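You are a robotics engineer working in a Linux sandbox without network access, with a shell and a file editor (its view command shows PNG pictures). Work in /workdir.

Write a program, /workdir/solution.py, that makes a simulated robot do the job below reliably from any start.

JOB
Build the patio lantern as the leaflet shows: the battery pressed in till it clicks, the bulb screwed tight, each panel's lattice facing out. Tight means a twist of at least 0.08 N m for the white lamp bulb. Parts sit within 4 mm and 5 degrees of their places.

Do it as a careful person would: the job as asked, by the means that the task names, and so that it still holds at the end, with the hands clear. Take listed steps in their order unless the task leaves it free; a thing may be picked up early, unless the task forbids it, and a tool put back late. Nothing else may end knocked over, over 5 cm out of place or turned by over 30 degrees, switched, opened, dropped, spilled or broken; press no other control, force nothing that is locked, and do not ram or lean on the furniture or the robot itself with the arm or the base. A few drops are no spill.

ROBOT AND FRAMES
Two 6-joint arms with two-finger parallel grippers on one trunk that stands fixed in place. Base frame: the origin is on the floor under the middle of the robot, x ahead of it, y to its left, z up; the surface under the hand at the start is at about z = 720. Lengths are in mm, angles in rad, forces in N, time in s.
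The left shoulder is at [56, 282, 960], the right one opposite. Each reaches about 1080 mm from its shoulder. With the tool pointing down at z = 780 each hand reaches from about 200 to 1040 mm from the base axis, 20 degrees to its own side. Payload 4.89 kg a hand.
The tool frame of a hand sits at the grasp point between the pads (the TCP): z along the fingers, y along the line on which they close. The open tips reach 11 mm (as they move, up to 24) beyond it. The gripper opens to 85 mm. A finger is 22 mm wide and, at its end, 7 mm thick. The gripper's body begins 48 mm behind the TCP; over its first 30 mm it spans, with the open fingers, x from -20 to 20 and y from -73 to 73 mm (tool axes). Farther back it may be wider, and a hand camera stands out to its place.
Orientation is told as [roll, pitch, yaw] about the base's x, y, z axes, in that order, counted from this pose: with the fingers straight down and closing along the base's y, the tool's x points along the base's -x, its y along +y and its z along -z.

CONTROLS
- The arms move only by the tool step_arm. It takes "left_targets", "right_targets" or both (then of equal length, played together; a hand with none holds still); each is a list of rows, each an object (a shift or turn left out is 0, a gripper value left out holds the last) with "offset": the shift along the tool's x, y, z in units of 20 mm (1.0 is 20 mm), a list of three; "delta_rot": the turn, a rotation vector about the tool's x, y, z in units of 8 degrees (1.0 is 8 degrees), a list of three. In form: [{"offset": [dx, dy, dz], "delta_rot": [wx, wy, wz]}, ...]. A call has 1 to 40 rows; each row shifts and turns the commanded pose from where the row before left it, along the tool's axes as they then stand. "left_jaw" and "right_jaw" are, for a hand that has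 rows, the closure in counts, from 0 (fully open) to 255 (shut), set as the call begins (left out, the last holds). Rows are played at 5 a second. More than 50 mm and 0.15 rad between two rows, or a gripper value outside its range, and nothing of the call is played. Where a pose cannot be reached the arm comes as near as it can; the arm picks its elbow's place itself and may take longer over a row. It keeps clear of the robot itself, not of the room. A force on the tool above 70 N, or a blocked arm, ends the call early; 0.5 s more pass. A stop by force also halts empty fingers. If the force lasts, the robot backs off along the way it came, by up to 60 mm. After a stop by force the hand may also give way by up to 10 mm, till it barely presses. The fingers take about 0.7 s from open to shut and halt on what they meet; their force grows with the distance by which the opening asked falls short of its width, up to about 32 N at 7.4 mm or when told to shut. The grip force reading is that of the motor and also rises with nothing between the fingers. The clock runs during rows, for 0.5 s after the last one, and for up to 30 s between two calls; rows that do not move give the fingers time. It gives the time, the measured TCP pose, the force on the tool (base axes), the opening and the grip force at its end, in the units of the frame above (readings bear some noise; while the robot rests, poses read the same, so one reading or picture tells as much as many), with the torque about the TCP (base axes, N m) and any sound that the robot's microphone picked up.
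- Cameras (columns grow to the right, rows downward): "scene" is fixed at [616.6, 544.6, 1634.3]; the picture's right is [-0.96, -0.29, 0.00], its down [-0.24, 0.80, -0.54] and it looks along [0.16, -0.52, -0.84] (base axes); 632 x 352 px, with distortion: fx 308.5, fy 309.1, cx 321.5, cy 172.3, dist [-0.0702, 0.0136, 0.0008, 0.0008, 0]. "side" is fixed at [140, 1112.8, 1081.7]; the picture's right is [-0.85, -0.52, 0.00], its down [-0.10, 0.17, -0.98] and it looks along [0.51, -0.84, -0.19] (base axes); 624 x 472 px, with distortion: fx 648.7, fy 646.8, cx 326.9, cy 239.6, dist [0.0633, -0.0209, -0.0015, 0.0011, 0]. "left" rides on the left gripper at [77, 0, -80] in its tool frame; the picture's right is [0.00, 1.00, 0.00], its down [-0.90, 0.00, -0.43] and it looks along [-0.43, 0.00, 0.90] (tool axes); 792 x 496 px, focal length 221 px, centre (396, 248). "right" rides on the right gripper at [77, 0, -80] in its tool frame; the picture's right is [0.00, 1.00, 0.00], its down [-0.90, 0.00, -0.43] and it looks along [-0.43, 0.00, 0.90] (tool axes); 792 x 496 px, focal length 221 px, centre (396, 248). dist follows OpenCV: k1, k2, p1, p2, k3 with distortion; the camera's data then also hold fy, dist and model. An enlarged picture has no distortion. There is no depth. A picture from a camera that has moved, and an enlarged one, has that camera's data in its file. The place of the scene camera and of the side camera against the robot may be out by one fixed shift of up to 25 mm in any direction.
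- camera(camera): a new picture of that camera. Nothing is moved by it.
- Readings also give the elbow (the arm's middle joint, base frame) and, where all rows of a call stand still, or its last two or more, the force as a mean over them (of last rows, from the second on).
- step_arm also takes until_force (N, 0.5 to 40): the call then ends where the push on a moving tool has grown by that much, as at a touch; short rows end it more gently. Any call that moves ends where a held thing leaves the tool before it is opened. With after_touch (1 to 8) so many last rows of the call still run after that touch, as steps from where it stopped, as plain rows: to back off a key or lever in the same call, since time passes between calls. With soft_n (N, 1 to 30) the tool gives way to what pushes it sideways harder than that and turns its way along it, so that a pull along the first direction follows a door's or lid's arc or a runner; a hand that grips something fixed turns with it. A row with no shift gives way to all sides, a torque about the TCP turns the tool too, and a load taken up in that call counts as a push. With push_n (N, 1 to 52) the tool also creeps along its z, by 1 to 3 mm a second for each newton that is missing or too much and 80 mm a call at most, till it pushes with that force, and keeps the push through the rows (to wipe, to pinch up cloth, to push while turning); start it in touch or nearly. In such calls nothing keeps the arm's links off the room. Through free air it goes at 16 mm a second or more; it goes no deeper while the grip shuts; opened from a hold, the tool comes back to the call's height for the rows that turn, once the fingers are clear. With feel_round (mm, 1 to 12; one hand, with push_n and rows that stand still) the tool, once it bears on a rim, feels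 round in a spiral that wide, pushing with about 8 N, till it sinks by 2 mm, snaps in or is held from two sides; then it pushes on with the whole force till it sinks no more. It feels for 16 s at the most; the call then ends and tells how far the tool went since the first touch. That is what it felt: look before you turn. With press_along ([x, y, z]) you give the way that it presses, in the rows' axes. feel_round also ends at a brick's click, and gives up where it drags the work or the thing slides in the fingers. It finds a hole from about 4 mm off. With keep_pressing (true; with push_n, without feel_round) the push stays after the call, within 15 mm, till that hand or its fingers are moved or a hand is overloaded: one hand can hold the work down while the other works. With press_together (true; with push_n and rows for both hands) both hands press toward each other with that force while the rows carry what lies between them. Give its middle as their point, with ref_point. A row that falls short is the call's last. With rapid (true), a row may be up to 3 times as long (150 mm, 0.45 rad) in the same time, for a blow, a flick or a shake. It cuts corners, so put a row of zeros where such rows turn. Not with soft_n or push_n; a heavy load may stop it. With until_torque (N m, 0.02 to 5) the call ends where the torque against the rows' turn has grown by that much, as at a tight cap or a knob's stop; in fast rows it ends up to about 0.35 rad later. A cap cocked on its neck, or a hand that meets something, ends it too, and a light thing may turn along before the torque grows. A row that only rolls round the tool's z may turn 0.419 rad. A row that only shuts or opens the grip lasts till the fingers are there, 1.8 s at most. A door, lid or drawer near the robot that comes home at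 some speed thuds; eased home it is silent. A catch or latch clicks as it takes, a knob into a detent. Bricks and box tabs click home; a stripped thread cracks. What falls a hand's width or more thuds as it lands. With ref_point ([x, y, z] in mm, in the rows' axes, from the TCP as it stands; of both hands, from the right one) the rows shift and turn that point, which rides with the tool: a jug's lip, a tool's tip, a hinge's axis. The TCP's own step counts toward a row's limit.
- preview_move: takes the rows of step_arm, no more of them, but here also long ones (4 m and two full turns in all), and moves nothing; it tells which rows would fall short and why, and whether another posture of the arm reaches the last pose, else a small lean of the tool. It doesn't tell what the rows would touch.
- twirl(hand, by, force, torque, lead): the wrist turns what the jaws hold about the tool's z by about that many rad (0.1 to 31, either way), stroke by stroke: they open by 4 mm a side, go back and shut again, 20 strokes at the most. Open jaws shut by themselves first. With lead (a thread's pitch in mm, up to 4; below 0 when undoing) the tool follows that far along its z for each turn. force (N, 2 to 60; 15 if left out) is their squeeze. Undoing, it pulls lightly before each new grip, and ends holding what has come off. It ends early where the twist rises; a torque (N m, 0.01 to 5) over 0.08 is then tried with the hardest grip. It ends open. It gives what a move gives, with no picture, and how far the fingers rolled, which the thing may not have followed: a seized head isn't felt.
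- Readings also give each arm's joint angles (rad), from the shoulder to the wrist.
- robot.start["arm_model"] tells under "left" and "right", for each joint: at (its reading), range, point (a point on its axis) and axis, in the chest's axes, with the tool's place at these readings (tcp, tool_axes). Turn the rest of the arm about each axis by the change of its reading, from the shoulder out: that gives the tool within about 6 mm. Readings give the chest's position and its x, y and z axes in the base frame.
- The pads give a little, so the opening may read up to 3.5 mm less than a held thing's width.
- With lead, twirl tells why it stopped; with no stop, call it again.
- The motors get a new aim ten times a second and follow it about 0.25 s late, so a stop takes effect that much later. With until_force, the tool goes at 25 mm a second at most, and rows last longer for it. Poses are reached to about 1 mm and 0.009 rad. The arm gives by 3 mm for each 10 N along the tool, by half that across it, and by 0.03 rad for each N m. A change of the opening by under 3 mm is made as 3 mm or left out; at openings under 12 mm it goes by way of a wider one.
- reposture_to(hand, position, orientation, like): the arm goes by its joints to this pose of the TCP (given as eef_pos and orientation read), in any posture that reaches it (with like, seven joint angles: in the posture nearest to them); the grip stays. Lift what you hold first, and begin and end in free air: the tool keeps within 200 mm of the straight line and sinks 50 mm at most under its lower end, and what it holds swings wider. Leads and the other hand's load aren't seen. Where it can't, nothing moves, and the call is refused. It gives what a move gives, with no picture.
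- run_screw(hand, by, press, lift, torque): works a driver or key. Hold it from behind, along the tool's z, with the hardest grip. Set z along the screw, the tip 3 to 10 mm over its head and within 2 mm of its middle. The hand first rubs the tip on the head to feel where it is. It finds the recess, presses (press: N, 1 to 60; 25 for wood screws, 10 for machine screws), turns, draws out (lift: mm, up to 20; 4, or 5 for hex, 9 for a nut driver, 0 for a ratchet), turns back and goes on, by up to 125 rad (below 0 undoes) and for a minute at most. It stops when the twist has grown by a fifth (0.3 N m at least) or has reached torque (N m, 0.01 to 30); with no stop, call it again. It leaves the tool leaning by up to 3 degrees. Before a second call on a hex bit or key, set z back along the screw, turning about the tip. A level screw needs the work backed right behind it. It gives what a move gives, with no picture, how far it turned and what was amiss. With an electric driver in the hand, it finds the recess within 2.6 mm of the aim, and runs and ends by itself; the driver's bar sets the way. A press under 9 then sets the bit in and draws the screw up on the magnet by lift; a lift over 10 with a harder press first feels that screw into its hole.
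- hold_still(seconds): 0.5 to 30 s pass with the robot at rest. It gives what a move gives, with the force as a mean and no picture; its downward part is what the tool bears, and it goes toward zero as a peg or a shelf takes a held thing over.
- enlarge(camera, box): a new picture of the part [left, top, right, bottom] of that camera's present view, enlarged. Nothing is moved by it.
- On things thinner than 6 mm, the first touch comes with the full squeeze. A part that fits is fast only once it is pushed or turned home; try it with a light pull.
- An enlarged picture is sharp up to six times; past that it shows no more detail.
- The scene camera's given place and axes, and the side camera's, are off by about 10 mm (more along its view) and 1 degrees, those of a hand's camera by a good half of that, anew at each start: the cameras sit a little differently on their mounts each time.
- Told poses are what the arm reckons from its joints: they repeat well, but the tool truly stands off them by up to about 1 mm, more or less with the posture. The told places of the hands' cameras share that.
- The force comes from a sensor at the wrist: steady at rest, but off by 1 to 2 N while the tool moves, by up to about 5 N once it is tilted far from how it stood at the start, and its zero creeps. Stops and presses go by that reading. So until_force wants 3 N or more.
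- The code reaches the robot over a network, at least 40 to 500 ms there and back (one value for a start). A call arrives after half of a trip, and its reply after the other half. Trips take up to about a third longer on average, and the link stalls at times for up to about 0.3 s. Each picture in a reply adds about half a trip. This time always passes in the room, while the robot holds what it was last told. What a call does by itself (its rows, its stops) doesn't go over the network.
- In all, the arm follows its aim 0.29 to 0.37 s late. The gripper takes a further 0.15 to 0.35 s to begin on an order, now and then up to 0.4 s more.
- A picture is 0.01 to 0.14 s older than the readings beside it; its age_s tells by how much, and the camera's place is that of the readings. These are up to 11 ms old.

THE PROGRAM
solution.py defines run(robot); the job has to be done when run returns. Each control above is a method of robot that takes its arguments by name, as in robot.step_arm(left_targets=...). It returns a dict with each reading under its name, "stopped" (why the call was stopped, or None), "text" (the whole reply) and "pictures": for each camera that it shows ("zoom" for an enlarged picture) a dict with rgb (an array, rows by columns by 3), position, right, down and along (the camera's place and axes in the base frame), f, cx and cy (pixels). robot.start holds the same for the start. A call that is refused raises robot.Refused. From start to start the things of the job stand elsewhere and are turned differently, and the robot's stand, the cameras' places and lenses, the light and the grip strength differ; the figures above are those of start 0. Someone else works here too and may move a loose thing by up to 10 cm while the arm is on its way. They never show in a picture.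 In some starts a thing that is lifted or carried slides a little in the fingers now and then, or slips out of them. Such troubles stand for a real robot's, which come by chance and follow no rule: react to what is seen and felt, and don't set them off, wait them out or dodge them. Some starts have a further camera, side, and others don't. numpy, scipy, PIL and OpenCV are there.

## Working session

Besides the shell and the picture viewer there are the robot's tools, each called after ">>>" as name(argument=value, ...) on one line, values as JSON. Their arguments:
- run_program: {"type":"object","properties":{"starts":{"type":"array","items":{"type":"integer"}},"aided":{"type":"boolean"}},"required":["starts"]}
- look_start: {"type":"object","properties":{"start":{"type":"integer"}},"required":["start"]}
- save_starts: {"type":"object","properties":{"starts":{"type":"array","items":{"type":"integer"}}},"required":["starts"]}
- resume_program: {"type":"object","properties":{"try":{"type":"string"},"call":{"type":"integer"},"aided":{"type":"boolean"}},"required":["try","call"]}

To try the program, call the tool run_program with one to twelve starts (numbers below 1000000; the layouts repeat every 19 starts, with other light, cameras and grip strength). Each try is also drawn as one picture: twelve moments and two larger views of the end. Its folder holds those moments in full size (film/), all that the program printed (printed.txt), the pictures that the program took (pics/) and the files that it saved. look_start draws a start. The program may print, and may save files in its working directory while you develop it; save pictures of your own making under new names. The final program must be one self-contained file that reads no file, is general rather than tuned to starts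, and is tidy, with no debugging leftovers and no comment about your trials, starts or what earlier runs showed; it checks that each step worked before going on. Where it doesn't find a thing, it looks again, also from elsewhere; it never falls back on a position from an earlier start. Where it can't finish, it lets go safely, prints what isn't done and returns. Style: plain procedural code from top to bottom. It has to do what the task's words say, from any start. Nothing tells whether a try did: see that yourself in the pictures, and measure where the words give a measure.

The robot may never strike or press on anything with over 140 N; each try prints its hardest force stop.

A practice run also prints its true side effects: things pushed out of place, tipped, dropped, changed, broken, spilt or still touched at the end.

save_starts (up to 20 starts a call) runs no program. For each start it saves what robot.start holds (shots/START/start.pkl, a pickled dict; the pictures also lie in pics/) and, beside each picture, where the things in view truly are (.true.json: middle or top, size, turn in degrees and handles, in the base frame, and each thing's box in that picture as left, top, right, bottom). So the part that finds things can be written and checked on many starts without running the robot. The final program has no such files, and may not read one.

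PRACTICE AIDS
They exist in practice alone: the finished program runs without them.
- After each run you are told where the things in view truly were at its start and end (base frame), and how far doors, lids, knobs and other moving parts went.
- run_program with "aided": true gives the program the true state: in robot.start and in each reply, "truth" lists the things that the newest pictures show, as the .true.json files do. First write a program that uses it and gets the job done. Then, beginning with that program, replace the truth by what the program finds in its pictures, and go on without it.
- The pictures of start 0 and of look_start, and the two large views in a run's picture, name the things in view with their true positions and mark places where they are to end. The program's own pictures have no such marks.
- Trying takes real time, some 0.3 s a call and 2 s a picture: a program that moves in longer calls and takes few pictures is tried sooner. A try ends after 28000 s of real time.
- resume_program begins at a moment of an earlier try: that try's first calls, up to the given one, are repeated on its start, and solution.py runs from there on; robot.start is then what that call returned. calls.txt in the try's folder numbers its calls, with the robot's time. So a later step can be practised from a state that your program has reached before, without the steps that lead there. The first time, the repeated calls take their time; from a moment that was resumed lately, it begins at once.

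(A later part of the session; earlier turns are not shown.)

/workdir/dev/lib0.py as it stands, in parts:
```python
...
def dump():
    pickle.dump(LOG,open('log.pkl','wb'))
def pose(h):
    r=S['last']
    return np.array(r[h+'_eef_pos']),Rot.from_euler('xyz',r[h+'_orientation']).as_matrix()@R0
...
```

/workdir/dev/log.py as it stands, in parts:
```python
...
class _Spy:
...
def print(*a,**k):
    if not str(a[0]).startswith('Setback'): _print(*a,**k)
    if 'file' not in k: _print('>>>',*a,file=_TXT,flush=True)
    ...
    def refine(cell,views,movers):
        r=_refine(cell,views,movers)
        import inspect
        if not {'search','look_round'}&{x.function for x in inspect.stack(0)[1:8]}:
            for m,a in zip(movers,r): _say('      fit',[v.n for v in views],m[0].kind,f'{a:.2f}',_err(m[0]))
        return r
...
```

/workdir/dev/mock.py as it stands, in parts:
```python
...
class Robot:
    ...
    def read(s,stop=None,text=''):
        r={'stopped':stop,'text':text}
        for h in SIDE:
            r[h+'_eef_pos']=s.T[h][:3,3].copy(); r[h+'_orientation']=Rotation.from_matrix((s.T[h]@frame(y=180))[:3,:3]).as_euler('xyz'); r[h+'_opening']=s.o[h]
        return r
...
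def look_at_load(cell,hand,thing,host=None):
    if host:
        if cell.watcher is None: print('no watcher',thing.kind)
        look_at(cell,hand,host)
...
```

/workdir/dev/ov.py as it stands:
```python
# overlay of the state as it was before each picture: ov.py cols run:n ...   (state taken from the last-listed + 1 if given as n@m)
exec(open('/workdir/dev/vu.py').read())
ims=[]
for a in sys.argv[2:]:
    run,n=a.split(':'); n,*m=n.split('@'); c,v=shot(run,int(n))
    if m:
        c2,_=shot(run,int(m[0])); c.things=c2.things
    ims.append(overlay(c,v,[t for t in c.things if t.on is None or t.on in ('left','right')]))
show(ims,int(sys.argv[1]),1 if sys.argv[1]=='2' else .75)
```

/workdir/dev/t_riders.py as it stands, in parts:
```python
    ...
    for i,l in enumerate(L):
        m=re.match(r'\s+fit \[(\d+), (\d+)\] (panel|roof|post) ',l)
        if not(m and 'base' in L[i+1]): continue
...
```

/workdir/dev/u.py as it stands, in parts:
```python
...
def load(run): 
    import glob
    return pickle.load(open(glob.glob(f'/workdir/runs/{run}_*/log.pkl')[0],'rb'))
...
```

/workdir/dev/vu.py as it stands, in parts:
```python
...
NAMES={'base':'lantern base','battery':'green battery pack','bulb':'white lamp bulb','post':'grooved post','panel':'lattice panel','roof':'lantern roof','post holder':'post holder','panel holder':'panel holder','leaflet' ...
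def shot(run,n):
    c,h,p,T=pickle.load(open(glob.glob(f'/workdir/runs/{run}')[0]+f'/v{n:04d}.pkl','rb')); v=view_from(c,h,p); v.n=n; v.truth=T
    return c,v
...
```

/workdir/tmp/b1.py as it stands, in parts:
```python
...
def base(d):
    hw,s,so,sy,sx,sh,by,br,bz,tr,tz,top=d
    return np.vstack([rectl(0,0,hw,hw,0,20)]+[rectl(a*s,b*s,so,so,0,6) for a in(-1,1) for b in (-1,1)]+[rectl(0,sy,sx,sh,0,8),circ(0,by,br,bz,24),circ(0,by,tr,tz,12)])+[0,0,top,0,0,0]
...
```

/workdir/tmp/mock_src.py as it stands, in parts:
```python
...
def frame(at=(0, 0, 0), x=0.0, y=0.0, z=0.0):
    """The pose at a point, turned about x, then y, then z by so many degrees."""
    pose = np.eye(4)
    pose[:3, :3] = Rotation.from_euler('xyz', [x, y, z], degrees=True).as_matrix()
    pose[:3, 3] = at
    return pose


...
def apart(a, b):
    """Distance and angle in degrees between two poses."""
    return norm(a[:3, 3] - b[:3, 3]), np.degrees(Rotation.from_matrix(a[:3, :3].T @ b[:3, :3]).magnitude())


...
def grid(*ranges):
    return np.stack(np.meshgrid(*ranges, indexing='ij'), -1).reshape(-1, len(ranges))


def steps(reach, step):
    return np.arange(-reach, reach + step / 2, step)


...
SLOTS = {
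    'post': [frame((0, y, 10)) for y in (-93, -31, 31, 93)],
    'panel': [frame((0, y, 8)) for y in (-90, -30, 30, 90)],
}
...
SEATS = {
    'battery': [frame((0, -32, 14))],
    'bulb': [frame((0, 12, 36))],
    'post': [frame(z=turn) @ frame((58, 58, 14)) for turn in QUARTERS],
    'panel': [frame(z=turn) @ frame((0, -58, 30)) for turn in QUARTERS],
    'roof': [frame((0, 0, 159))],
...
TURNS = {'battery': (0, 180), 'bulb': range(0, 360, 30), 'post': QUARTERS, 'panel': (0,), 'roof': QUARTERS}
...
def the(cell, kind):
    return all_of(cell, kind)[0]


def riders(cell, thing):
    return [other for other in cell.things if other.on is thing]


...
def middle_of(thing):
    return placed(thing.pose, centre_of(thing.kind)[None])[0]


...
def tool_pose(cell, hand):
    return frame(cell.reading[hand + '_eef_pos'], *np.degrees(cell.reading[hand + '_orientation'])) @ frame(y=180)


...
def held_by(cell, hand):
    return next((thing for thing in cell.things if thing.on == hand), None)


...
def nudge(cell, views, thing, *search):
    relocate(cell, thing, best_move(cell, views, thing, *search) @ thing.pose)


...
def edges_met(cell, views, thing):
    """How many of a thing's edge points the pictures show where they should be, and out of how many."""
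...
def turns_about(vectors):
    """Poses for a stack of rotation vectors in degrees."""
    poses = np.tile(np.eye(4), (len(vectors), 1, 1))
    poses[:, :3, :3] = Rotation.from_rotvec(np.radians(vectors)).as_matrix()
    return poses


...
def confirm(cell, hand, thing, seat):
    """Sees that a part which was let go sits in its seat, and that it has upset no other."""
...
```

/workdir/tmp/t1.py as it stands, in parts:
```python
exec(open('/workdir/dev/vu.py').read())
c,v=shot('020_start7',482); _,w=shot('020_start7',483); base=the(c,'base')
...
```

```bash
cd /workdir && cat > dev/t_amiss.py <<'EOF'
# replay of the looks at the lantern: agreement of each post and panel from its noted pose, and after a search over leans
exec(open('/workdir/dev/vu.py').read())
import re
out=[]
for f in sorted(sum([glob.glob(f'/workdir/runs/{r}/trace.txt') for r in sys.argv[2:]],[])):
    run=f.split('/')[3]; L=open(f).read().split('\n'); last=None
    for i,l in enumerate(L):
        m=re.match(r'\s+fit \[(\d+), (\d+)\] (panel|roof|post) ',l)
        if not(m and 'base' in L[i+1]) or m[1]==last: continue
        last=m[1]; conf='let_go' in ' '.join(L[i-4:i])
        if (m[3]=='post' and not conf) or (m[3]=='roof' and conf): continue
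        c,v=shot(run,int(m[1])); _,w=shot(run,int(m[2])); base=the(c,'base'); t=held_by(c,v.hand)
        for r in riders(c,base):
            if r.kind in SLOTS:
                r.pose=min([base.pose@s@frame(z=z) for s in SEATS[r.kind] for z in TURNS[r.kind]],key=lambda p:sum(apart(p,r.pose)))
        q=[v,w]; close_up=lambda *a:q.pop(0); check_lantern=lambda *a:None
        try:
            if conf:
                t=min([x for x in c.things if x.kind==m[3] and x.on is None],key=lambda x:apart(x.pose,base.pose)[0])
                confirm(c,v.hand,t,inv(base.pose)@t.pose)
            else: look_at_load(c,v.hand,t,base)
        except Setback:
            if not conf: continue
        for r in riders(c,base):
            if r.kind in SLOTS:
                mid=middle_of(r); tt=[x for x in w.truth[NAMES[r.kind]] if norm(x['centre']-mid)<30]; tt=tt[-1] if tt else None
                P=r.pose; res=[edges_met(c,[v,w],r)]
                if res[0][1]<20: continue
                for search in (0,1):
                    r.pose=P
                    if search and r.kind=='post': nudge(c,[v,w],r,r.pose,turns_about(grid(steps(6,.5),steps(6,.5),[0])),np.zeros((1,3)))
                    refine(c,[v,w],[(r,r.pose,(.8,.8,.3,.4,.4,1))]); res.append((*edges_met(c,[v,w],r),round(float(np.degrees(np.arccos(min(1,r.pose[2,2])))),1)))
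                r.pose=P
                out.append((run,int(m[1]),t.kind,conf,r.kind,tt and min(tt['tilt'],180-tt['tilt']),tt and round(float(norm(tt['centre']-mid)),1),*[tuple(map(float,x)) for x in res]))
pickle.dump(out,open(f'/workdir/tmp/amiss{sys.argv[1]}.pkl','wb'))
EOF
(OMP_NUM_THREADS=1 timeout 570 python3 dev/t_amiss.py A '021_start2*' 020_start16 020_start23 020_start7 &  OMP_NUM_THREADS=1 timeout 570 python3 dev/t_amiss.py B '021_start3*'; wait); cat > tmp/t2.py <<'EOF'
import pickle,numpy as np
o=sum([pickle.load(open(f'/workdir/tmp/amiss{x}.pkl','rb')) for x in 'AB'],[])
for kind in ('post','panel'):
    R=[x for x in o if x[4]==kind and x[8][1]>45]; good=[x for x in R if x[5] is not None and x[5]<=2 and x[6]<4]; bad=[x for x in R if x not in good]
    a=np.array([x[8][0]/x[8][1] for x in good]); print(kind,len(good),np.percentile(a,[0,.5,1,2,5,25,50]).round(2),'tilt',np.percentile([x[8][2] for x in good],[50,95,99,100]))
    for j in np.argsort(a)[:6]: print('  g',good[j])
    print(len(bad))
    for x in bad[:40]: print('  b',x[0][4:],*x[1:3],*x[5:7],f'{x[8][0]/x[8][1]:.2f}/{x[8][1]:.0f}/{x[8][2]}',f'{x[9][0]/max(x[9][1],1):.2f}/{x[9][1]:.0f}/{x[9][2]}')
EOF
python3 tmp/t2.py
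```

```text
post 1780 [0.18 0.45 0.52 0.59 0.75 0.89 0.94] tilt [0.2 0.4 0.4 0.8]
  g ('021_start32', 492, 'roof', False, 'post', 0, 2.7, (9.0, 51.0), (9.0, 51.0, 0.2), (33.0, 42.0, 7.6))
  g ('021_start26', 438, 'roof', False, 'post', 0, 2.7, (16.0, 53.0), (10.0, 53.0, 0.4), (39.0, 53.0, 0.5))
  g ('021_start28', 532, 'roof', False, 'post', 0, 0.7, (8.0, 54.0), (10.0, 53.0, 0.1), (44.0, 55.0, 1.3))
  g ('021_start32', 562, 'roof', False, 'post', 0, 2.3, (6.0, 53.0), (10.0, 53.0, 0.2), (41.0, 53.0, 1.4))
  g ('021_start27', 462, 'roof', False, 'post', 0, 0.9, (14.0, 53.0), (17.0, 53.0, 0.2), (40.0, 51.0, 1.0))
  g ('021_start28', 532, 'roof', False, 'post', 0, 1.8, (18.0, 51.0), (18.0, 51.0, 0.1), (45.0, 54.0, 0.9))
163
  b start16 449 panel 9 13.2 0.41/97/0.1 0.60/130/6.2
  b start16 452 panel 9 13.4 0.41/99/0.3 0.74/138/6.3
  b start16 457 panel 9 12.6 0.46/101/0.2 0.55/114/6.3
  b start16 457 panel 3 4.3 0.53/129/0.0 0.75/124/3.6
  b start16 462 panel 9 12.6 0.49/100/0.2 0.53/134/6.5
  b start16 462 panel 3 3.1 0.51/132/0.4 0.70/133/3.1
  b start16 462 panel 4 5.1 0.61/106/0.2 0.86/96/4.2
  b start16 508 panel 8 11.5 0.43/101/0.1 0.75/128/5.8
  b start16 511 panel 8 11.7 0.40/100/0.1 0.73/128/5.8
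  b start16 516 panel 7 10.2 0.36/115/0.1 0.60/101/5.8
  b start16 516 panel 3 4.0 0.55/128/0.1 0.67/126/3.3
  b start16 520 panel 8 11.4 0.46/105/0.2 0.42/133/6.0
  b start16 520 panel 3 4.1 0.52/131/0.3 0.70/133/3.2
  b start16 520 panel 4 5.3 0.56/106/0.2 0.85/96/4.2
  b start16 558 panel 8 11.8 0.54/129/0.2 0.83/115/5.6
  b start16 558 panel 3 3.2 0.46/111/0.2 0.94/109/3.1
  b start16 558 panel 4 4.3 0.66/121/0.1 0.86/116/4.1
  b start16 561 panel 8 11.7 0.57/136/0.2 0.78/117/6.0
  b start16 561 panel 3 3.5 0.44/108/0.3 0.89/109/3.1
  b start16 561 panel 4 4.4 0.68/112/0.1 0.77/111/4.1
  b start23 453 panel 5 6.6 0.47/120/0.2 0.87/99/4.5
  b start23 457 panel 4 5.2 0.52/118/0.0 0.78/118/4.3
  b start23 457 panel 4 6.0 0.42/107/0.3 0.83/99/4.1
  b start23 508 panel 13 18.9 0.22/103/0.1 0.45/113/8.4
  b start23 511 panel 13 19.1 0.29/103/0.1 0.52/109/8.7
  b start23 514 panel 13 19.0 0.25/102/0.1 0.49/109/8.8
  b start23 519 panel 5 5.3 0.43/84/0.0 0.85/72/4.5
  b start23 519 panel 9 13.7 0.49/76/0.0 0.76/78/4.9
  b start23 523 panel 4 5.0 0.41/87/0.1 0.80/83/3.6
  b start23 523 panel 11 16.1 0.29/133/0.2 0.58/150/7.0
  b start23 553 panel 4 5.7 0.58/90/0.1 0.76/85/3.7
  b start23 553 panel 11 15.6 0.39/101/0.2 0.72/124/6.8
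  b start23 556 panel 4 5.6 0.57/82/0.1 0.79/76/3.6
  b start23 556 panel 11 15.7 0.38/100/0.2 0.45/127/6.9
  b start23 559 panel 4 5.4 0.60/89/0.1 0.79/80/3.6
  b start23 559 panel 11 15.9 0.34/100/0.3 0.51/133/6.5
  b start23 563 panel 4 5.1 0.53/73/0.2 0.75/72/3.6
  b start23 563 panel 10 15.9 0.36/99/0.2 0.59/123/6.5
  b start23 566 panel 4 5.4 0.58/86/0.2 0.72/79/3.6
  b start23 566 panel 11 15.7 0.36/101/0.0 0.54/138/7.6
panel 442 [0.62 0.64 0.68 0.72 0.77 0.9  0.97] tilt [0.2 0.4 0.5 0.5]
  g ('021_start35', 412, 'panel', False, 'panel', 0, 0.7, (52.0, 80.0), (50.0, 80.0, 0.1), (50.0, 80.0, 0.1))
  g ('021_start35', 383, 'panel', False, 'panel', 0, 0.9, (67.0, 82.0), (52.0, 82.0, 0.1), (52.0, 82.0, 0.1))
  g ('021_start35', 412, 'panel', False, 'panel', 0, 1.2, (35.0, 52.0), (33.0, 52.0, 0.1), (33.0, 52.0, 0.1))
  g ('021_start27', 430, 'panel', False, 'panel', 0, 1.0, (78.0, 83.0), (53.0, 83.0, 0.3), (53.0, 83.0, 0.3))
  g ('020_start7', 475, 'panel', False, 'panel', 0, 0.8, (34.0, 46.0), (31.0, 46.0, 0.2), (31.0, 46.0, 0.2))
  g ('021_start28', 380, 'panel', False, 'panel', 0, 0.5, (61.0, 82.0), (56.0, 82.0, 0.1), (56.0, 82.0, 0.1))
52
  b start16 457 panel 4 5.1 0.41/56/0.1 0.41/56/0.1
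  b start16 462 panel 3 4.8 0.38/52/0.2 0.38/52/0.2
  b start16 516 panel 4 5.8 0.44/55/0.1 0.44/55/0.1
  b start16 520 panel 4 4.9 0.44/50/0.1 0.44/50/0.1
  b start23 687 panel 3 24.8 0.79/73/0.1 0.79/73/0.1
  b start23 702 panel 3 24.9 0.58/48/0.2 0.58/48/0.2
  b start23 715 panel 6 12.4 0.50/50/0.1 0.50/50/0.1
  b start23 741 panel 4 13.5 0.62/77/0.3 0.62/77/0.3
  b start23 744 panel 4 13.5 0.64/81/0.1 0.64/81/0.1
  b start23 751 panel 17 20.0 0.53/55/0.0 0.53/55/0.0
  b start23 767 panel 17 20.7 0.61/69/0.2 0.61/69/0.2
  b start23 770 panel 17 20.8 0.52/69/0.1 0.52/69/0.1
  b start23 774 panel 17 20.8 0.55/69/0.2 0.55/69/0.2
  b start23 777 panel 17 20.6 0.58/69/0.1 0.58/69/0.1
  b start23 780 panel 17 20.7 0.51/69/0.1 0.51/69/0.1
  b start23 784 panel 17 20.7 0.57/69/0.2 0.57/69/0.2
  b start23 787 panel 17 20.6 0.54/69/0.2 0.54/69/0.2
  b start23 790 panel 17 20.7 0.51/69/0.2 0.51/69/0.2
  b start23 794 panel 17 20.7 0.54/69/0.1 0.54/69/0.1
  b start23 799 panel 17 20.7 0.64/69/0.2 0.64/69/0.2
  b start23 802 panel 17 20.7 0.52/69/0.1 0.52/69/0.1
  b start23 805 panel 17 20.8 0.49/69/0.2 0.49/69/0.2
  b start23 808 panel 17 20.7 0.54/69/0.1 0.54/69/0.1
  b start23 811 panel 17 20.6 0.49/69/0.1 0.49/69/0.1
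  b start23 815 panel 17 20.7 0.55/69/0.2 0.55/69/0.2
  b start23 818 panel 17 20.7 0.54/69/0.2 0.54/69/0.2
  b start23 821 panel 17 20.8 0.57/69/0.2 0.57/69/0.2
  b start23 825 panel 17 20.7 0.51/69/0.1 0.51/69/0.1
  b start23 829 panel 17 20.7 0.54/69/0.2 0.54/69/0.2
  b start23 832 panel 17 20.7 0.52/69/0.1 0.52/69/0.1
  b start23 836 panel 17 20.6 0.55/69/0.1 0.55/69/0.1
  b start23 842 panel 17 20.8 0.55/69/0.2 0.55/69/0.2
  b start23 845 panel 17 20.7 0.49/69/0.2 0.49/69/0.2
  b start23 849 panel 17 20.7 0.48/69/0.2 0.48/69/0.2
  b start23 853 panel 17 20.8 0.52/69/0.2 0.52/69/0.2
  b start23 856 panel 17 20.9 0.52/69/0.2 0.52/69/0.2
  b start23 860 panel 17 20.8 0.55/69/0.2 0.55/69/0.2
  b start23 863 panel 17 20.7 0.52/69/0.2 0.52/69/0.2
  b start23 866 panel 17 20.4 0.55/69/0.2 0.55/69/0.2
  b start23 870 panel 17 20.7 0.52/69/0.2 0.52/69/0.2
```

```bash
cd /workdir && cat > tmp/t2.py <<'EOF'
import pickle,numpy as np
o=sum([pickle.load(open(f'/workdir/tmp/amiss{x}.pkl','rb')) for x in 'AB'],[])
R=[x for x in o if x[4]=='post' and x[8][1]>45 and x[2]!='roof']; good=[x for x in R if x[5] is not None and x[5]<=2 and x[6]<4]; bad=[x for x in R if x[5] is None or x[5]>=4]
a=np.array([x[8][0]/x[8][1] for x in good]); print(len(good),np.percentile(a,[0,.5,1,2,5,25,50]).round(2))
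for j in np.argsort(a)[:10]: print('  g',good[j])
b=np.array([x[8][0]/x[8][1] for x in bad]); print(len(bad),np.percentile(b,[50,75,90,95,100]).round(2))
for th in (.6,.65,.7,.75):
  for gain in (0,.1,.15):
    def amiss(x):
        a0,a1=x[8][0]/x[8][1],x[9][0]/max(x[9][1],25)
        if a0>=th: return False
        if a1>a0+gain: return x[9][2]>3.3 or a1<.5
        return a0<.5
    print(th,gain,sum(map(amiss,good)),sum(map(amiss,bad)),len(bad))
EOF
python3 tmp/t2.py; grep -h 'span' runs/021_start*/trace.txt | grep -v grooves | awk '{print $2,$4}' | sort -n | awk '{if($2<860) a=a" "$1} END{print a}'
```

```text
1656 [0.43 0.51 0.55 0.61 0.76 0.89 0.94]
  g ('020_start23', 787, 'panel', False, 'post', 2, 2.0, (30.0, 75.0), (32.0, 75.0, 0.1), (67.0, 76.0, 1.5))
  g ('020_start23', 829, 'panel', False, 'post', 2, 1.9, (32.0, 74.0), (32.0, 74.0, 0.2), (61.0, 74.0, 1.5))
  g ('020_start23', 777, 'panel', False, 'post', 2, 1.9, (34.0, 75.0), (33.0, 75.0, 0.2), (67.0, 75.0, 1.6))
  g ('020_start23', 767, 'panel', False, 'post', 2, 2.0, (32.0, 74.0), (33.0, 74.0, 0.1), (65.0, 76.0, 1.6))
  g ('020_start23', 770, 'panel', False, 'post', 2, 1.9, (33.0, 72.0), (34.0, 72.0, 0.1), (67.0, 71.0, 1.6))
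  g ('020_start23', 863, 'panel', False, 'post', 2, 1.9, (39.0, 74.0), (37.0, 74.0, 0.2), (63.0, 73.0, 1.3))
  g ('021_start24', 457, 'panel', False, 'post', 0, 1.1, (73.0, 85.0), (42.0, 83.0, 0.2), (42.0, 83.0, 0.2))
  g ('020_start23', 799, 'panel', False, 'post', 2, 1.8, (37.0, 75.0), (38.0, 75.0, 0.1), (67.0, 76.0, 1.5))
  g ('020_start23', 790, 'panel', False, 'post', 2, 1.9, (39.0, 74.0), (38.0, 74.0, 0.1), (65.0, 72.0, 1.5))
  g ('020_start23', 866, 'panel', False, 'post', 2, 2.1, (38.0, 72.0), (37.0, 72.0, 0.2), (62.0, 69.0, 1.5))
150 [0.45 0.52 0.6  0.62 0.68]
0.6 0 0 125 150
0.6 0.1 0 128 150
0.6 0.15 0 127 150
0.65 0 0 136 150
0.65 0.1 0 138 150
0.65 0.15 0 135 150
0.7 0 0 138 150
0.7 0.1 0 139 150
0.7 0.15 0 136 150
0.75 0 0 138 150
0.75 0.1 0 139 150
0.75 0.15 0 136 150
 112.6 113.4 114.0 114.4 114.7 115.1 115.1 115.2 115.3 115.4 115.4 115.4 115.4 115.4 115.5 115.6 115.6 115.6 115.7 115.7 115.8 115.8 115.8 115.8 115.8 115.9 115.9 115.9 115.9 116.0 116.0 116.0 116.0 116.2 116.2 116.3 116.5 116.6 116.7 116.8 116.8 116.8 116.8 116.9 117.1 117.1 117.3 117.4 117.4 117.8 118.2 119.7 121.0 127.0 128.4
```

```bash
cd /workdir && grep -h 'grooves span' runs/021_start*/trace.txt | awk '{print $3}' | sort -n | awk '{a[NR]=$1} END{print NR,a[1],a[2],a[3],a[int(NR/10)],a[int(NR/2)],a[int(NR*.9)],a[NR-2],a[NR-1],a[NR]}'; grep -E 'grooves span|run_down' runs/021_start24/trace.txt | cut -c1-190 | head -24;  grep -E 'fit .* base|mount|>>>' runs/021_start25/trace.txt | head -60 | cut -c1-120
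```

```text
133 113.5 114.1 114.2 115.0 115.8 116.5 117.1 117.3 118.5
      grooves span 115.9 aim [ 0.6  0.2 -0. ] off [ 3.5 -1.3 14.8]
      grooves span 116.1 aim [ 0.6  0.3 -0. ] off [ 0.6 -0.5 -0.1]
326 t=828 l insert/run_down_grooves/glide 9 {'until_force': 4} [ 735.4  -60.4 1012.2] F [ 0.4  0.3 -0.1] o 4.3 HELD panel d=[ 1.5 -1.1 -1. ] tilt=0/0 
327 t=831 l run_down_grooves/steer/glide 12 {'until_force': 8} [736.  -60.2 953.3] F [0.3 0.1 0. ] o 4.3 HELD panel d=[ 0.8 -1.3 -1.9] tilt=1/0 
330 t=836 l run_down_grooves/steer/glide 15 {'until_force': 8} [737.2 -58.1 882.6] F [-0.1  1.9  5.8] o 4.3 HELD panel d=[ 0.4 -0.7 -0.7] tilt=1/0 
      grooves span 115.0 aim [0.3 0.5 0. ] off [-0.1  0.6 14.9]
      grooves span 115.0 aim [0.4 0.3 0. ] off [0.5 1.1 0.3]
      grooves span 115.1 aim [0.5 0.4 0. ] off [-0.5 -1.   0.2]
      grooves span 114.6 aim [0.3 0.3 0. ] off [1.4 0.4 0.1]
      grooves span 114.2 aim [0.1 0.3 0. ] off [-0.6 -0.2 -1. ]
373 t=884 l insert/run_down_grooves/glide 9 {'until_force': 4} [ 685.  -125.  1013.4] F [ 0.7  0.2 -0.5] o 4.3 HELD panel d=[-0.4 -0.8 -0.1] tilt=0/0 
374 t=888 l run_down_grooves/steer/glide 12 {'until_force': 8} [ 686.1 -125.2  954.9] F [ 0.5  0.3 -0.3] o 4.3 HELD panel d=[ 0.2 -0.2  0.4] tilt=0/0 
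377 t=893 l run_down_grooves/steer/glide 15 {'until_force': 8} [ 686.3 -125.3  883.8] F [0.3 0.3 4.6] o 4.3 HELD panel d=[-1.1 -0.1 -0.4] tilt=0/1 
      grooves span 115.2 aim [-0.2 -0.4  0. ] off [ 1.   2.  15.8]
      grooves span 115.2 aim [-0.1 -0.3  0. ] off [-0.9  0.9  0.3]
      grooves span 115.0 aim [ 0.1 -0.2 -0. ] off [-1.  -1.9  0.3]
      grooves span 115.0 aim [-0.  -0.1  0. ] off [ 1.9  2.2 -0.4]
      grooves span 115.2 aim [ 0.1 -0.2 -0. ] off [ 0.8 -0.2  0.6]
418 t=945 l insert/run_down_grooves/glide 9 {'until_force': 4} [ 671.    -9.4 1012. ] F [ 0.7  0.2 -0.1] o 4.3 HELD panel d=[ 0.4 -0.6  0.3] tilt=0/0 
419 t=948 l run_down_grooves/steer/glide 12 {'until_force': 8} [669.3  -9.  953.4] F [ 0.7  0.5 -0.4] o 4.3 HELD panel d=[ 0.8 -0.4  0.7] tilt=0/0 
422 t=954 l run_down_grooves/steer/glide 15 {'until_force': 8} [670.9 -10.2 883.9] F [0.5 0.4 0.5] o 4.3 HELD panel d=[ 0.7 -0.5  0.9] tilt=1/0 ["stopped in row 15 (left hand): the force on 
      grooves span 116.2 aim [-0.1  0.3  0. ] off [ 0.5  1.3 15.9]
      grooves span 116.2 aim [-0.1  0.4  0. ] off [-0.6  0.3 -0.9]
      grooves span 116.1 aim [-0.1  0.4  0. ] off [ 0.8  0.2 -0. ]
      fit [11] base 0.96 d=[  0.5  -5.1 -10.4] yaw=-0.3 tilt=0.5/0
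      fit [11] base 0.97 d=[  0.5  -5.1 -10.3] yaw=-0.3 tilt=0.5/0
      fit [11] base 0.96 d=[  0.5  -5.1 -10.3] yaw=-0.3 tilt=0.5/0
      fit [11] base 0.96 d=[  0.4  -5.1 -10.2] yaw=-0.3 tilt=0.6/0
      fit [11] base 0.96 d=[  0.4  -5.1 -10.2] yaw=-0.3 tilt=0.6/0
      fit [11] base 0.96 d=[  0.4  -5.1 -10.2] yaw=-0.3 tilt=0.6/0
      fit [11] base 0.96 d=[  0.4  -5.1 -10.1] yaw=-0.3 tilt=0.6/0
      mount [-0.   2.  -9.8] [-0.52, 0.06, 0.07] worst 0.03
      fit [13] base 0.40 d=[ -1.4   0.6 -10.8] yaw=-0.3 tilt=1.2/0
      fit [13] base 0.87 d=[-3.9 -0.4  0.3] yaw=-0.3 tilt=0.7/0
      fit [13] base 0.89 d=[-3.9 -0.4  0.9] yaw=-0.3 tilt=0.3/0
      fit [13] base 0.89 d=[-3.8 -0.4  1.7] yaw=-0.2 tilt=0.4/0
      fit [13] base 0.89 d=[-3.8 -0.4  1.9] yaw=-0.2 tilt=0.3/0
      fit [13] base 0.89 d=[-3.7 -0.4  1.9] yaw=-0.2 tilt=0.3/0
      fit [13] base 0.51 d=[-6.7  0.7 12.8] yaw=-0.2 tilt=1.2/0
      mount [ 3.7  3.4 -7.9] [-0.49, 0.22, -0.09] worst 0.61
      fit [15] base 0.59 d=[-2.2 -1.9 -6.8] yaw=-0.2 tilt=1.0/0
      fit [15] base 0.43 d=[-0.1 -1.9 -8.5] yaw=-0.1 tilt=0.2/0
      fit [15] base 0.80 d=[ 2.2 -0.2  2. ] yaw=-0.4 tilt=0.6/0
      fit [15] base 0.82 d=[ 0.9 -0.8  0.5] yaw=0.0 tilt=0.4/0
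      fit [15] base 0.83 d=[ 2.3 -0.1  2.4] yaw=-0.4 tilt=0.7/0
      fit [15] base 0.76 d=[3.8 3.5 7.9] yaw=-0.0 tilt=0.8/0
      fit [15] base 0.65 d=[5.8 4.1 9. ] yaw=-0.1 tilt=0.4/0
      mount [ 4.   3.8 -6.8] [-0.45, 0.15, 0.29] worst 1.49
      fit [17] base 0.96 d=[ 0.4  0.5 -1.8] yaw=-0.5 tilt=0.4/0
      fit [17] base 0.96 d=[ 0.3  0.5 -1.8] yaw=-0.5 tilt=0.4/0
      fit [17] base 0.97 d=[ 0.3  0.5 -1.8] yaw=-0.5 tilt=0.4/0
      fit [17] base 0.97 d=[ 0.4  0.5 -1.7] yaw=-0.5 tilt=0.4/0
      fit [17] base 0.97 d=[ 0.4  0.5 -1.7] yaw=-0.5 tilt=0.4/0
      fit [17] base 0.69 d=[-0.4 -0.3  5.3] yaw=-0.5 tilt=0.2/0
      fit [17] base 0.57 d=[-1.3 -1.3  9.6] yaw=-0.5 tilt=0.4/0
      mount [ 3.7  4.6 -7.3] [-0.38, 0.23, 0.17] worst 2.25
      fit [19] base 0.62 d=[ 1.9  1.3 -6.8] yaw=-0.7 tilt=0.7/0
      fit [19] base 0.94 d=[-0.5  0.6 -0.2] yaw=-0.5 tilt=0.1/0
      fit [19] base 0.94 d=[-0.5  0.6 -0.2] yaw=-0.5 tilt=0.1/0
      fit [19] base 0.94 d=[-0.6  0.6 -0.1] yaw=-0.5 tilt=0.0/0
      fit [19] base 0.72 d=[-2.7 -2.2  4.7] yaw=-0.5 tilt=0.6/0
      fit [19] base 0.77 d=[-2.6 -3.2  6.1] yaw=-0.4 tilt=0.6/0
      fit [19] base 0.59 d=[-6.5 -6.4 11.8] yaw=-0.8 tilt=1.8/0
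      mount [ 1.9  4.  -6.9] [-0.42, 0.41, -0.03] worst 1.86
      fit [21] base 0.95 d=[-0.8 -0.9 -1.8] yaw=-0.5 tilt=0.3/0
      fit [21] base 0.95 d=[-0.8 -0.9 -1.8] yaw=-0.5 tilt=0.3/0
      fit [21] base 0.95 d=[-0.8 -0.9 -1.8] yaw=-0.5 tilt=0.3/0
      fit [21] base 0.95 d=[-0.8 -0.9 -1.8] yaw=-0.5 tilt=0.3/0
      fit [21] base 0.95 d=[-0.8 -0.9 -1.7] yaw=-0.5 tilt=0.3/0
      fit [21] base 0.67 d=[-1.3 -2.1  6.9] yaw=-0.5 tilt=0.3/0
      fit [21] base 0.66 d=[-1.3 -2.1  7.1] yaw=-0.5 tilt=0.3/0
      mount [ 2.1  4.  -7.4] [-0.34, 0.35, 0.03] worst 2.38
>>> Setback: the left camera did not get a good look at the base.
      fit [28] base 0.95 d=[ 1.5  0.7 -0.8] yaw=-0.4 tilt=0.2/0
      fit [28] base 0.95 d=[ 1.5  0.7 -0.7] yaw=-0.4 tilt=0.2/0
      fit [28] base 0.95 d=[ 1.5  0.7 -0.7] yaw=-0.4 tilt=0.2/0
      fit [28] base 0.95 d=[ 1.5  0.7 -0.7] yaw=-0.4 tilt=0.2/0
      fit [28] base 0.95 d=[ 1.4  0.7 -0.6] yaw=-0.4 tilt=0.2/0
      fit [28] base 0.95 d=[ 1.4  0.7 -0.6] yaw=-0.4 tilt=0.2/0
      fit [28] base 0.79 d=[-2.2  1.9  5. ] yaw=-0.5 tilt=1.2/0
      mount [  0.1   2.1 -10. ] [-0.5, 0.08, 0.06] worst 0.04
      fit [30] base 0.55 d=[-2.6  0.5 -5.5] yaw=-0.2 tilt=0.5/0
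      fit [30] base 0.86 d=[-4.1  0.2  0.9] yaw=-0.3 tilt=0.7/0
      fit [30] base 0.86 d=[-4.1  0.2  0.9] yaw=-0.3 tilt=0.7/0
```

```bash
cd /workdir && awk '/^[0-9]+ /{n=$1} n>=392&&n<=419' runs/021_start24/trace.txt | grep -E '^[0-9]+ t=|grooves|fit .* (panel|base)' | cut -c1-175
```

```text
392 t=924 l travel/settle/glide 2  [ 669.9  -10.9 1046.4] F [ 0.4  0.5 -0.5] o 4.3 HELD panel d=[ 0.1  0.4 -0.2] tilt=0/0 
      fit [393, 394] panel 0.96 d=[-0.7 -0.1  0.1] yaw=-0.7 tilt=0.4/0
      fit [393, 394] base 0.91 d=[-1.4 -0.2  0.7] yaw=0.1 tilt=0.1/0
      fit [393, 394] panel 0.98 d=[-1.  -0.2  0.8] yaw=-0.1 tilt=0.1/0
      fit [393, 394] panel 0.93 d=[-1.3 -1.1  0.5] yaw=0.5 tilt=0.3/0
395 line_up/look_at_grooves/picture_of enlarge {'camera': 'left', 'box': [275, 137, 509, 283]}
396 line_up/look_at_grooves/picture_of enlarge {'camera': 'right', 'box': [353, 165, 485, 247]}
      fit [395, 396] panel 0.87 d=[-0.7 -0.2  0.4] yaw=-0.5 tilt=0.4/0
      grooves span 115.2 aim [-0.2 -0.4  0. ] off [ 1.   2.  15.8]
397 t=928 l line_up/steer/glide 5 {'until_force': 5} [ 670.2  -10.1 1030.8] F [ 0.7  0.4 -0.2] o 4.3 HELD panel d=[ 0.8 -0.  -0.1] tilt=0/0 
      fit [398, 399] panel 0.99 d=[-0.5  0.1 -0.3] yaw=-0.3 tilt=0.5/0
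      fit [398, 399] base 0.92 d=[-1.  -0.1  0.6] yaw=-0.0 tilt=0.1/0
      fit [398, 399] panel 0.99 d=[-0.7 -0.1  0.8] yaw=-0.1 tilt=0.2/0
      fit [398, 399] panel 0.96 d=[-0.9 -1.   0.5] yaw=0.4 tilt=0.3/0
400 line_up/look_at_grooves/picture_of enlarge {'camera': 'left', 'box': [275, 136, 509, 283]}
401 line_up/look_at_grooves/picture_of enlarge {'camera': 'right', 'box': [352, 159, 484, 241]}
      fit [400, 401] panel 0.94 d=[-0.6 -0.  -0.1] yaw=-0.2 tilt=0.5/0
      grooves span 115.2 aim [-0.1 -0.3  0. ] off [-0.9  0.9  0.3]
402 t=932 l line_up/steer/glide 2 {'until_force': 5} [ 670.6   -8.1 1031. ] F [ 0.6  0.5 -0.3] o 4.3 HELD panel d=[ 0.7 -0.7  0.1] tilt=0/0 
      fit [403, 404] panel 0.99 d=[-0.3 -0.7 -0.2] yaw=-0.3 tilt=0.2/0
      fit [403, 404] base 0.91 d=[-1.1 -0.3  0.6] yaw=0.0 tilt=0.1/0
      fit [403, 404] panel 0.94 d=[-0.8 -0.3  0.8] yaw=-0.0 tilt=0.2/0
      fit [403, 404] panel 0.93 d=[-1.1 -1.2  0.5] yaw=0.5 tilt=0.3/0
405 line_up/look_at_grooves/picture_of enlarge {'camera': 'left', 'box': [275, 136, 509, 283]}
406 line_up/look_at_grooves/picture_of enlarge {'camera': 'right', 'box': [353, 159, 485, 242]}
      fit [405, 406] panel 0.91 d=[-0.5  0.2 -0.1] yaw=-0.1 tilt=0.2/0
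      grooves span 115.0 aim [ 0.1 -0.2 -0. ] off [-1.  -1.9  0.3]
407 t=936 l line_up/steer/glide 2 {'until_force': 5} [ 669.7  -11.1 1029.9] F [ 0.6  0.2 -0.5] o 4.3 HELD panel d=[ 0.8 -0.1 -0.2] tilt=0/0 
      fit [408, 409] panel 0.98 d=[-1.2 -0.6  0. ] yaw=-0.2 tilt=0.6/0
      fit [408, 409] base 0.92 d=[-1.1 -0.1  0.7] yaw=0.0 tilt=0.1/0
      fit [408, 409] panel 0.91 d=[-0.8 -0.   1. ] yaw=-0.0 tilt=0.2/0
      fit [408, 409] panel 0.93 d=[-1.  -1.   0.5] yaw=0.5 tilt=0.3/0
410 line_up/look_at_grooves/picture_of enlarge {'camera': 'left', 'box': [275, 137, 509, 284]}
411 line_up/look_at_grooves/picture_of enlarge {'camera': 'right', 'box': [353, 158, 485, 241]}
      fit [410, 411] panel 1.00 d=[-1.2 -0.5  0.3] yaw=-0.1 tilt=0.6/0
      grooves span 115.0 aim [-0.  -0.1  0. ] off [ 1.9  2.2 -0.4]
412 t=939 l line_up/steer/glide 2 {'until_force': 5} [ 669.4   -9.2 1031.2] F [ 0.8  0.2 -0.2] o 4.3 HELD panel d=[1.1 0.  0.6] tilt=0/0 
      fit [413, 414] panel 0.99 d=[-0.9 -0.5  0.3] yaw=-0.3 tilt=0.0/0
      fit [413, 414] base 0.91 d=[-0.9 -0.1  0.9] yaw=-0.1 tilt=0.1/0
      fit [413, 414] panel 0.96 d=[-0.7 -0.   1.2] yaw=-0.1 tilt=0.2/0
      fit [413, 414] panel 0.91 d=[-1.  -1.1  0.7] yaw=0.5 tilt=0.3/0
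415 line_up/look_at_grooves/picture_of enlarge {'camera': 'left', 'box': [275, 137, 510, 284]}
416 line_up/look_at_grooves/picture_of enlarge {'camera': 'right', 'box': [353, 159, 485, 242]}
      fit [415, 416] panel 1.00 d=[-0.9 -0.4  0.5] yaw=-0.2 tilt=0.1/0
      grooves span 115.2 aim [ 0.1 -0.2 -0. ] off [ 0.8 -0.2  0.6]
417 t=942 l line_up/steer/glide 2 {'until_force': 5} [ 671.1   -9.5 1029.9] F [0.3 0.3 0. ] o 4.3 HELD panel d=[ 1.3 -0.6  0.2] tilt=0/0 
418 t=945 l insert/run_down_grooves/glide 9 {'until_force': 4} [ 671.    -9.4 1012. ] F [ 0.7  0.2 -0.1] o 4.3 HELD panel d=[ 0.4 -0.6  0.3] tilt=0/0 
419 t=948 l run_down_grooves/steer/glide 12 {'until_force': 8} [669.3  -9.  953.4] F [ 0.7  0.5 -0.4] o 4.3 HELD panel d=[ 0.8 -0.4  0.7] tilt=0/0 
```

```bash
cd /workdir && python3 dev/ov.py 2 021_start25:13 021_start25:15 021_start24:401 021_start24:402
```

```text
Traceback (most recent call last):
  File "/workdir/dev/ov.py", line 5, in <module>
    run,n=a.split(':'); n,*m=n.split('@'); c,v=shot(run,int(n))
                                               ~~~~^^^^^^^^^^^^
  File "<string>", line 18, in shot
FileNotFoundError: [Errno 2] No such file or directory: '/workdir/runs/021_start24/v0402.pkl'
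```

View /workdir/tmp/m.png

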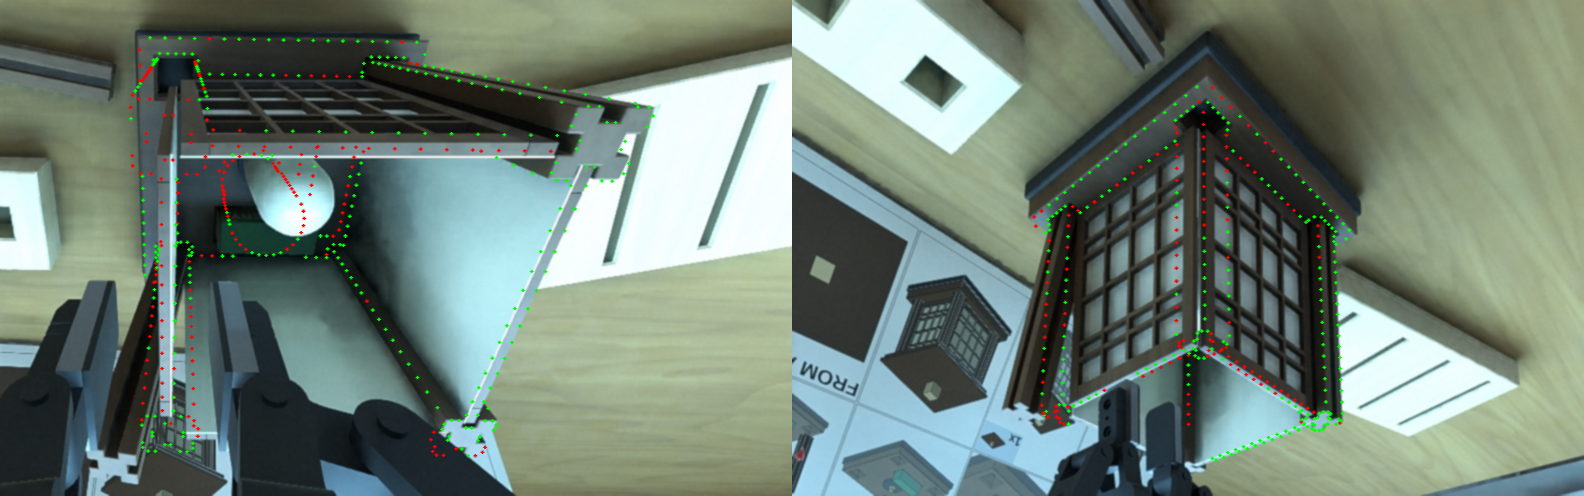

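```bash
cd /workdir && cat > tmp/t3.py <<'EOF'
exec(open('/workdir/dev/vu.py').read())
import re
seqs=[]
for f in sorted(glob.glob('/workdir/runs/021_start*/trace.txt')):
    run=f.split('/')[3]; L=open(f).read().split('\n'); cur=[]; pend=None
    for l in L:
        m=re.match(r'(\d+) t=\d+ (\w) (\S+)',l)
        if m:
            if 'line_up/steer' in m[3] or 'run_down' in m[3]: pend=m[3]
            else:
                if len(cur)>1: seqs.append((run,cur))
                cur=[]; pend='first'
        m=re.match(r'(\d+) look_at_load/look_with_both|(\d+) look_with_both/close_up',l)
        if m and pend:
            c,h,p,T=pickle.load(open(f'/workdir/runs/{run}/v{int(l.split()[0]):04d}.pkl','rb'))
            if held_by(c,h) is None: continue
            M=tool_pose(c,h); A=c.aim[h]
            cur.append((pend,np.r_[M[:3,3]-A[:3,3],np.degrees(Rotation.from_matrix(M[:3,:3]@A[:3,:3].T).as_rotvec())],A)); pend=None
pickle.dump(seqs,open('/workdir/tmp/seqs.pkl','wb'))
for run,s in seqs[8:11]:
    for k,e,A in s: print(k[:20].ljust(20),e,A[:3,3])
    print()
P=np.array([(a[1],b[1]) for _,s in seqs for a,b in zip(s,s[1:]) if 'line_up' in b[0] and 'line_up' in a[0]])
print(len(P),'std',P[:,1].std(0),'diff std',(P[:,1]-P[:,0]).std(0),'corr',np.array([np.corrcoef(P[:,0,i],P[:,1,i])[0,1] for i in range(6)]))
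EOF
python3 tmp/t3.py
```

```text
first                [-0.07 -0.57  0.33 -0.21  0.06  0.27] [ 669.97  -10.33 1046.07]
line_up/steer/glide  [ 0.2  -1.19  0.51 -0.3  -0.21  0.25] [ 670.     -8.91 1030.29]
line_up/steer/glide  [ 0.53  0.24  1.03 -0.15 -0.35  0.01] [ 670.07   -8.34 1029.97]
line_up/steer/glide  [ 0.43 -1.14  0.22 -0.32  0.03  0.34] [ 669.27   -9.96 1029.68]
line_up/steer/glide  [-0.42 -0.87  1.14 -0.23  0.13 -0.04] [ 669.82   -8.33 1030.06]
run_down_grooves/ste [-0.72 -0.81  0.42 -0.34 -0.06  0.07] [670.02  -8.19 952.98]

first                [ 0.35  0.56  0.16 -0.09  0.09 -0.37] [ 621.45  -74.86 1045.64]
line_up/steer/glide  [-0.09  0.35 -0.44 -0.15 -0.05 -0.63] [ 620.39  -74.65 1029.74]
line_up/steer/glide  [ 0.43 -0.42 -0.43 -0.29 -0.06 -0.47] [ 620.77  -74.58 1030.63]
run_down_grooves/ste [-0.26  0.38  0.11 -0.35 -0.18 -0.13] [620.86 -74.68 953.99]

first                [-0.67  0.7  -0.78 -0.01  0.17  0.19] [677.67 -66.8  968.78]
line_up/steer/glide  [-1.17  0.78 -0.75 -0.08  0.39  0.28] [678.37 -68.18 954.95]

35 std [0.55 0.53 0.67 0.23 0.18 0.22] diff std [0.42 0.53 0.43 0.17 0.2  0.19] corr [0.72 0.5  0.78 0.72 0.43 0.68]
```

```bash
cd /workdir && grep -B22 'fingers missed the base' runs/021_start26/trace.txt | cut -c1-210 | tail -14;  grep -A12 'fingers missed the base' runs/021_start26/trace.txt | cut -c1-150 | grep -v cand; python3 dev/ov.py 2 021_start25:13 021_start25:15 021_start24:400 021_start24:401
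```

```text
68 t=194 l let_go/go/glide 5  [759.   45.4 818.1] F [ 0.   0.1 -0.2] o 61.1  
69 look_at/close_up/picture_of enlarge {'camera': 'left', 'box': [202, 89, 630, 357]}
      fit [69] base 0.96 d=[ 0.4 -0.3  0.6] yaw=1.0 tilt=0.0/0
70 t=197 l drag_base/reach_for/travel 4  [758.3  45.7 937.9] F [-0.2  0.4  0.3] o 61.1  
71 t=200 l drag_base/reach_for/travel 10 {'left_jaw': 81} [758.6  45.6 942.6] F [-0.4  0.4  0.1] o 58.2  
72 t=206 l drag_base/reach_for/travel 6 {'until_force': 15} [758.8  45.1 821.9] F [-0.6  0.3 -0.1] o 58.2  
73 look_at/close_up/picture_of enlarge {'camera': 'left', 'box': [139, 50, 670, 383]}
      fit [73] base 0.97 d=[ 0.3 -0.7  0.6] yaw=1.0 tilt=0.0/0
74 t=207 l reach_for/go/glide 2  [757.9  44.3 807.2] F [-0.4  0.6  0. ] o 58.2  
75 t=209 l drag_base/go/glide 5  [758.1  44.6 780.3] F [-0.3  0.  -0.3] o 58.2  
76 t=212 l place_base/drag_base/glide 8 {'until_force': 5} [758.1  44.6 769.3] F [-0.7 -0.4  2.3] o 58.2  ["stopped in row 8 (left hand): the force on the tool changed by as much as was asked; the commanded pos
77 t=213 l drag_base/go/glide 2  [758.2  44.4 773. ] F [ 0.   0.2 -0.2] o 58.2  
78 t=216 l drag_base/close_on/set_jaws 2 {'left_jaw': 255} [758.9  44.8 774.4] F [ 0.8 -0.3  2.8] o 0.0  ['stopped in row 2 (left hand): the held thing left the tool; the commanded pose is now the measured one'
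>>> Setback: the fingers missed the base.
>>> Setback: the fingers missed the base.
79 t=217 l get_clear/set_jaws 2 {'left_jaw': 195} [758.9  44.9 774.7] F [-0.4  0.4  1.9] o 19.8  
80 t=219 l get_clear 2  [759.   44.8 809.9] F [-0.4 -0.1  0. ] o 19.8  
81 t=220 l find/man_lookout/travel 4  [758.8  44.6 942.1] F [-0.6  0.  -0.5] o 19.8  
82 t=224 l find/man_lookout/travel 12  [ 620.4  200.2 1229.4] F [-0.3 -0.2  0.1] o 19.8  
83 t=227 r find/man_lookout/travel 14  [ 621.7 -199.7 1228.9] F [ 0.4 -0.5  0.1] o 85.1  
84 t=228 r travel/settle/glide 2  [ 620.6 -200.2 1230.1] F [ 0.2 -0.1 -0.2] o 85.1  
85 t=230 r travel/settle/glide 2  [ 619.9 -200.2 1230.1] F [ 0.5 -0.3 -0.1] o 85.1  
86 survey/find/picture_of enlarge {'camera': 'left', 'box': [101, 0, 671, 356]}
87 survey/find/picture_of enlarge {'camera': 'right', 'box': [139, 1, 675, 337]}
```

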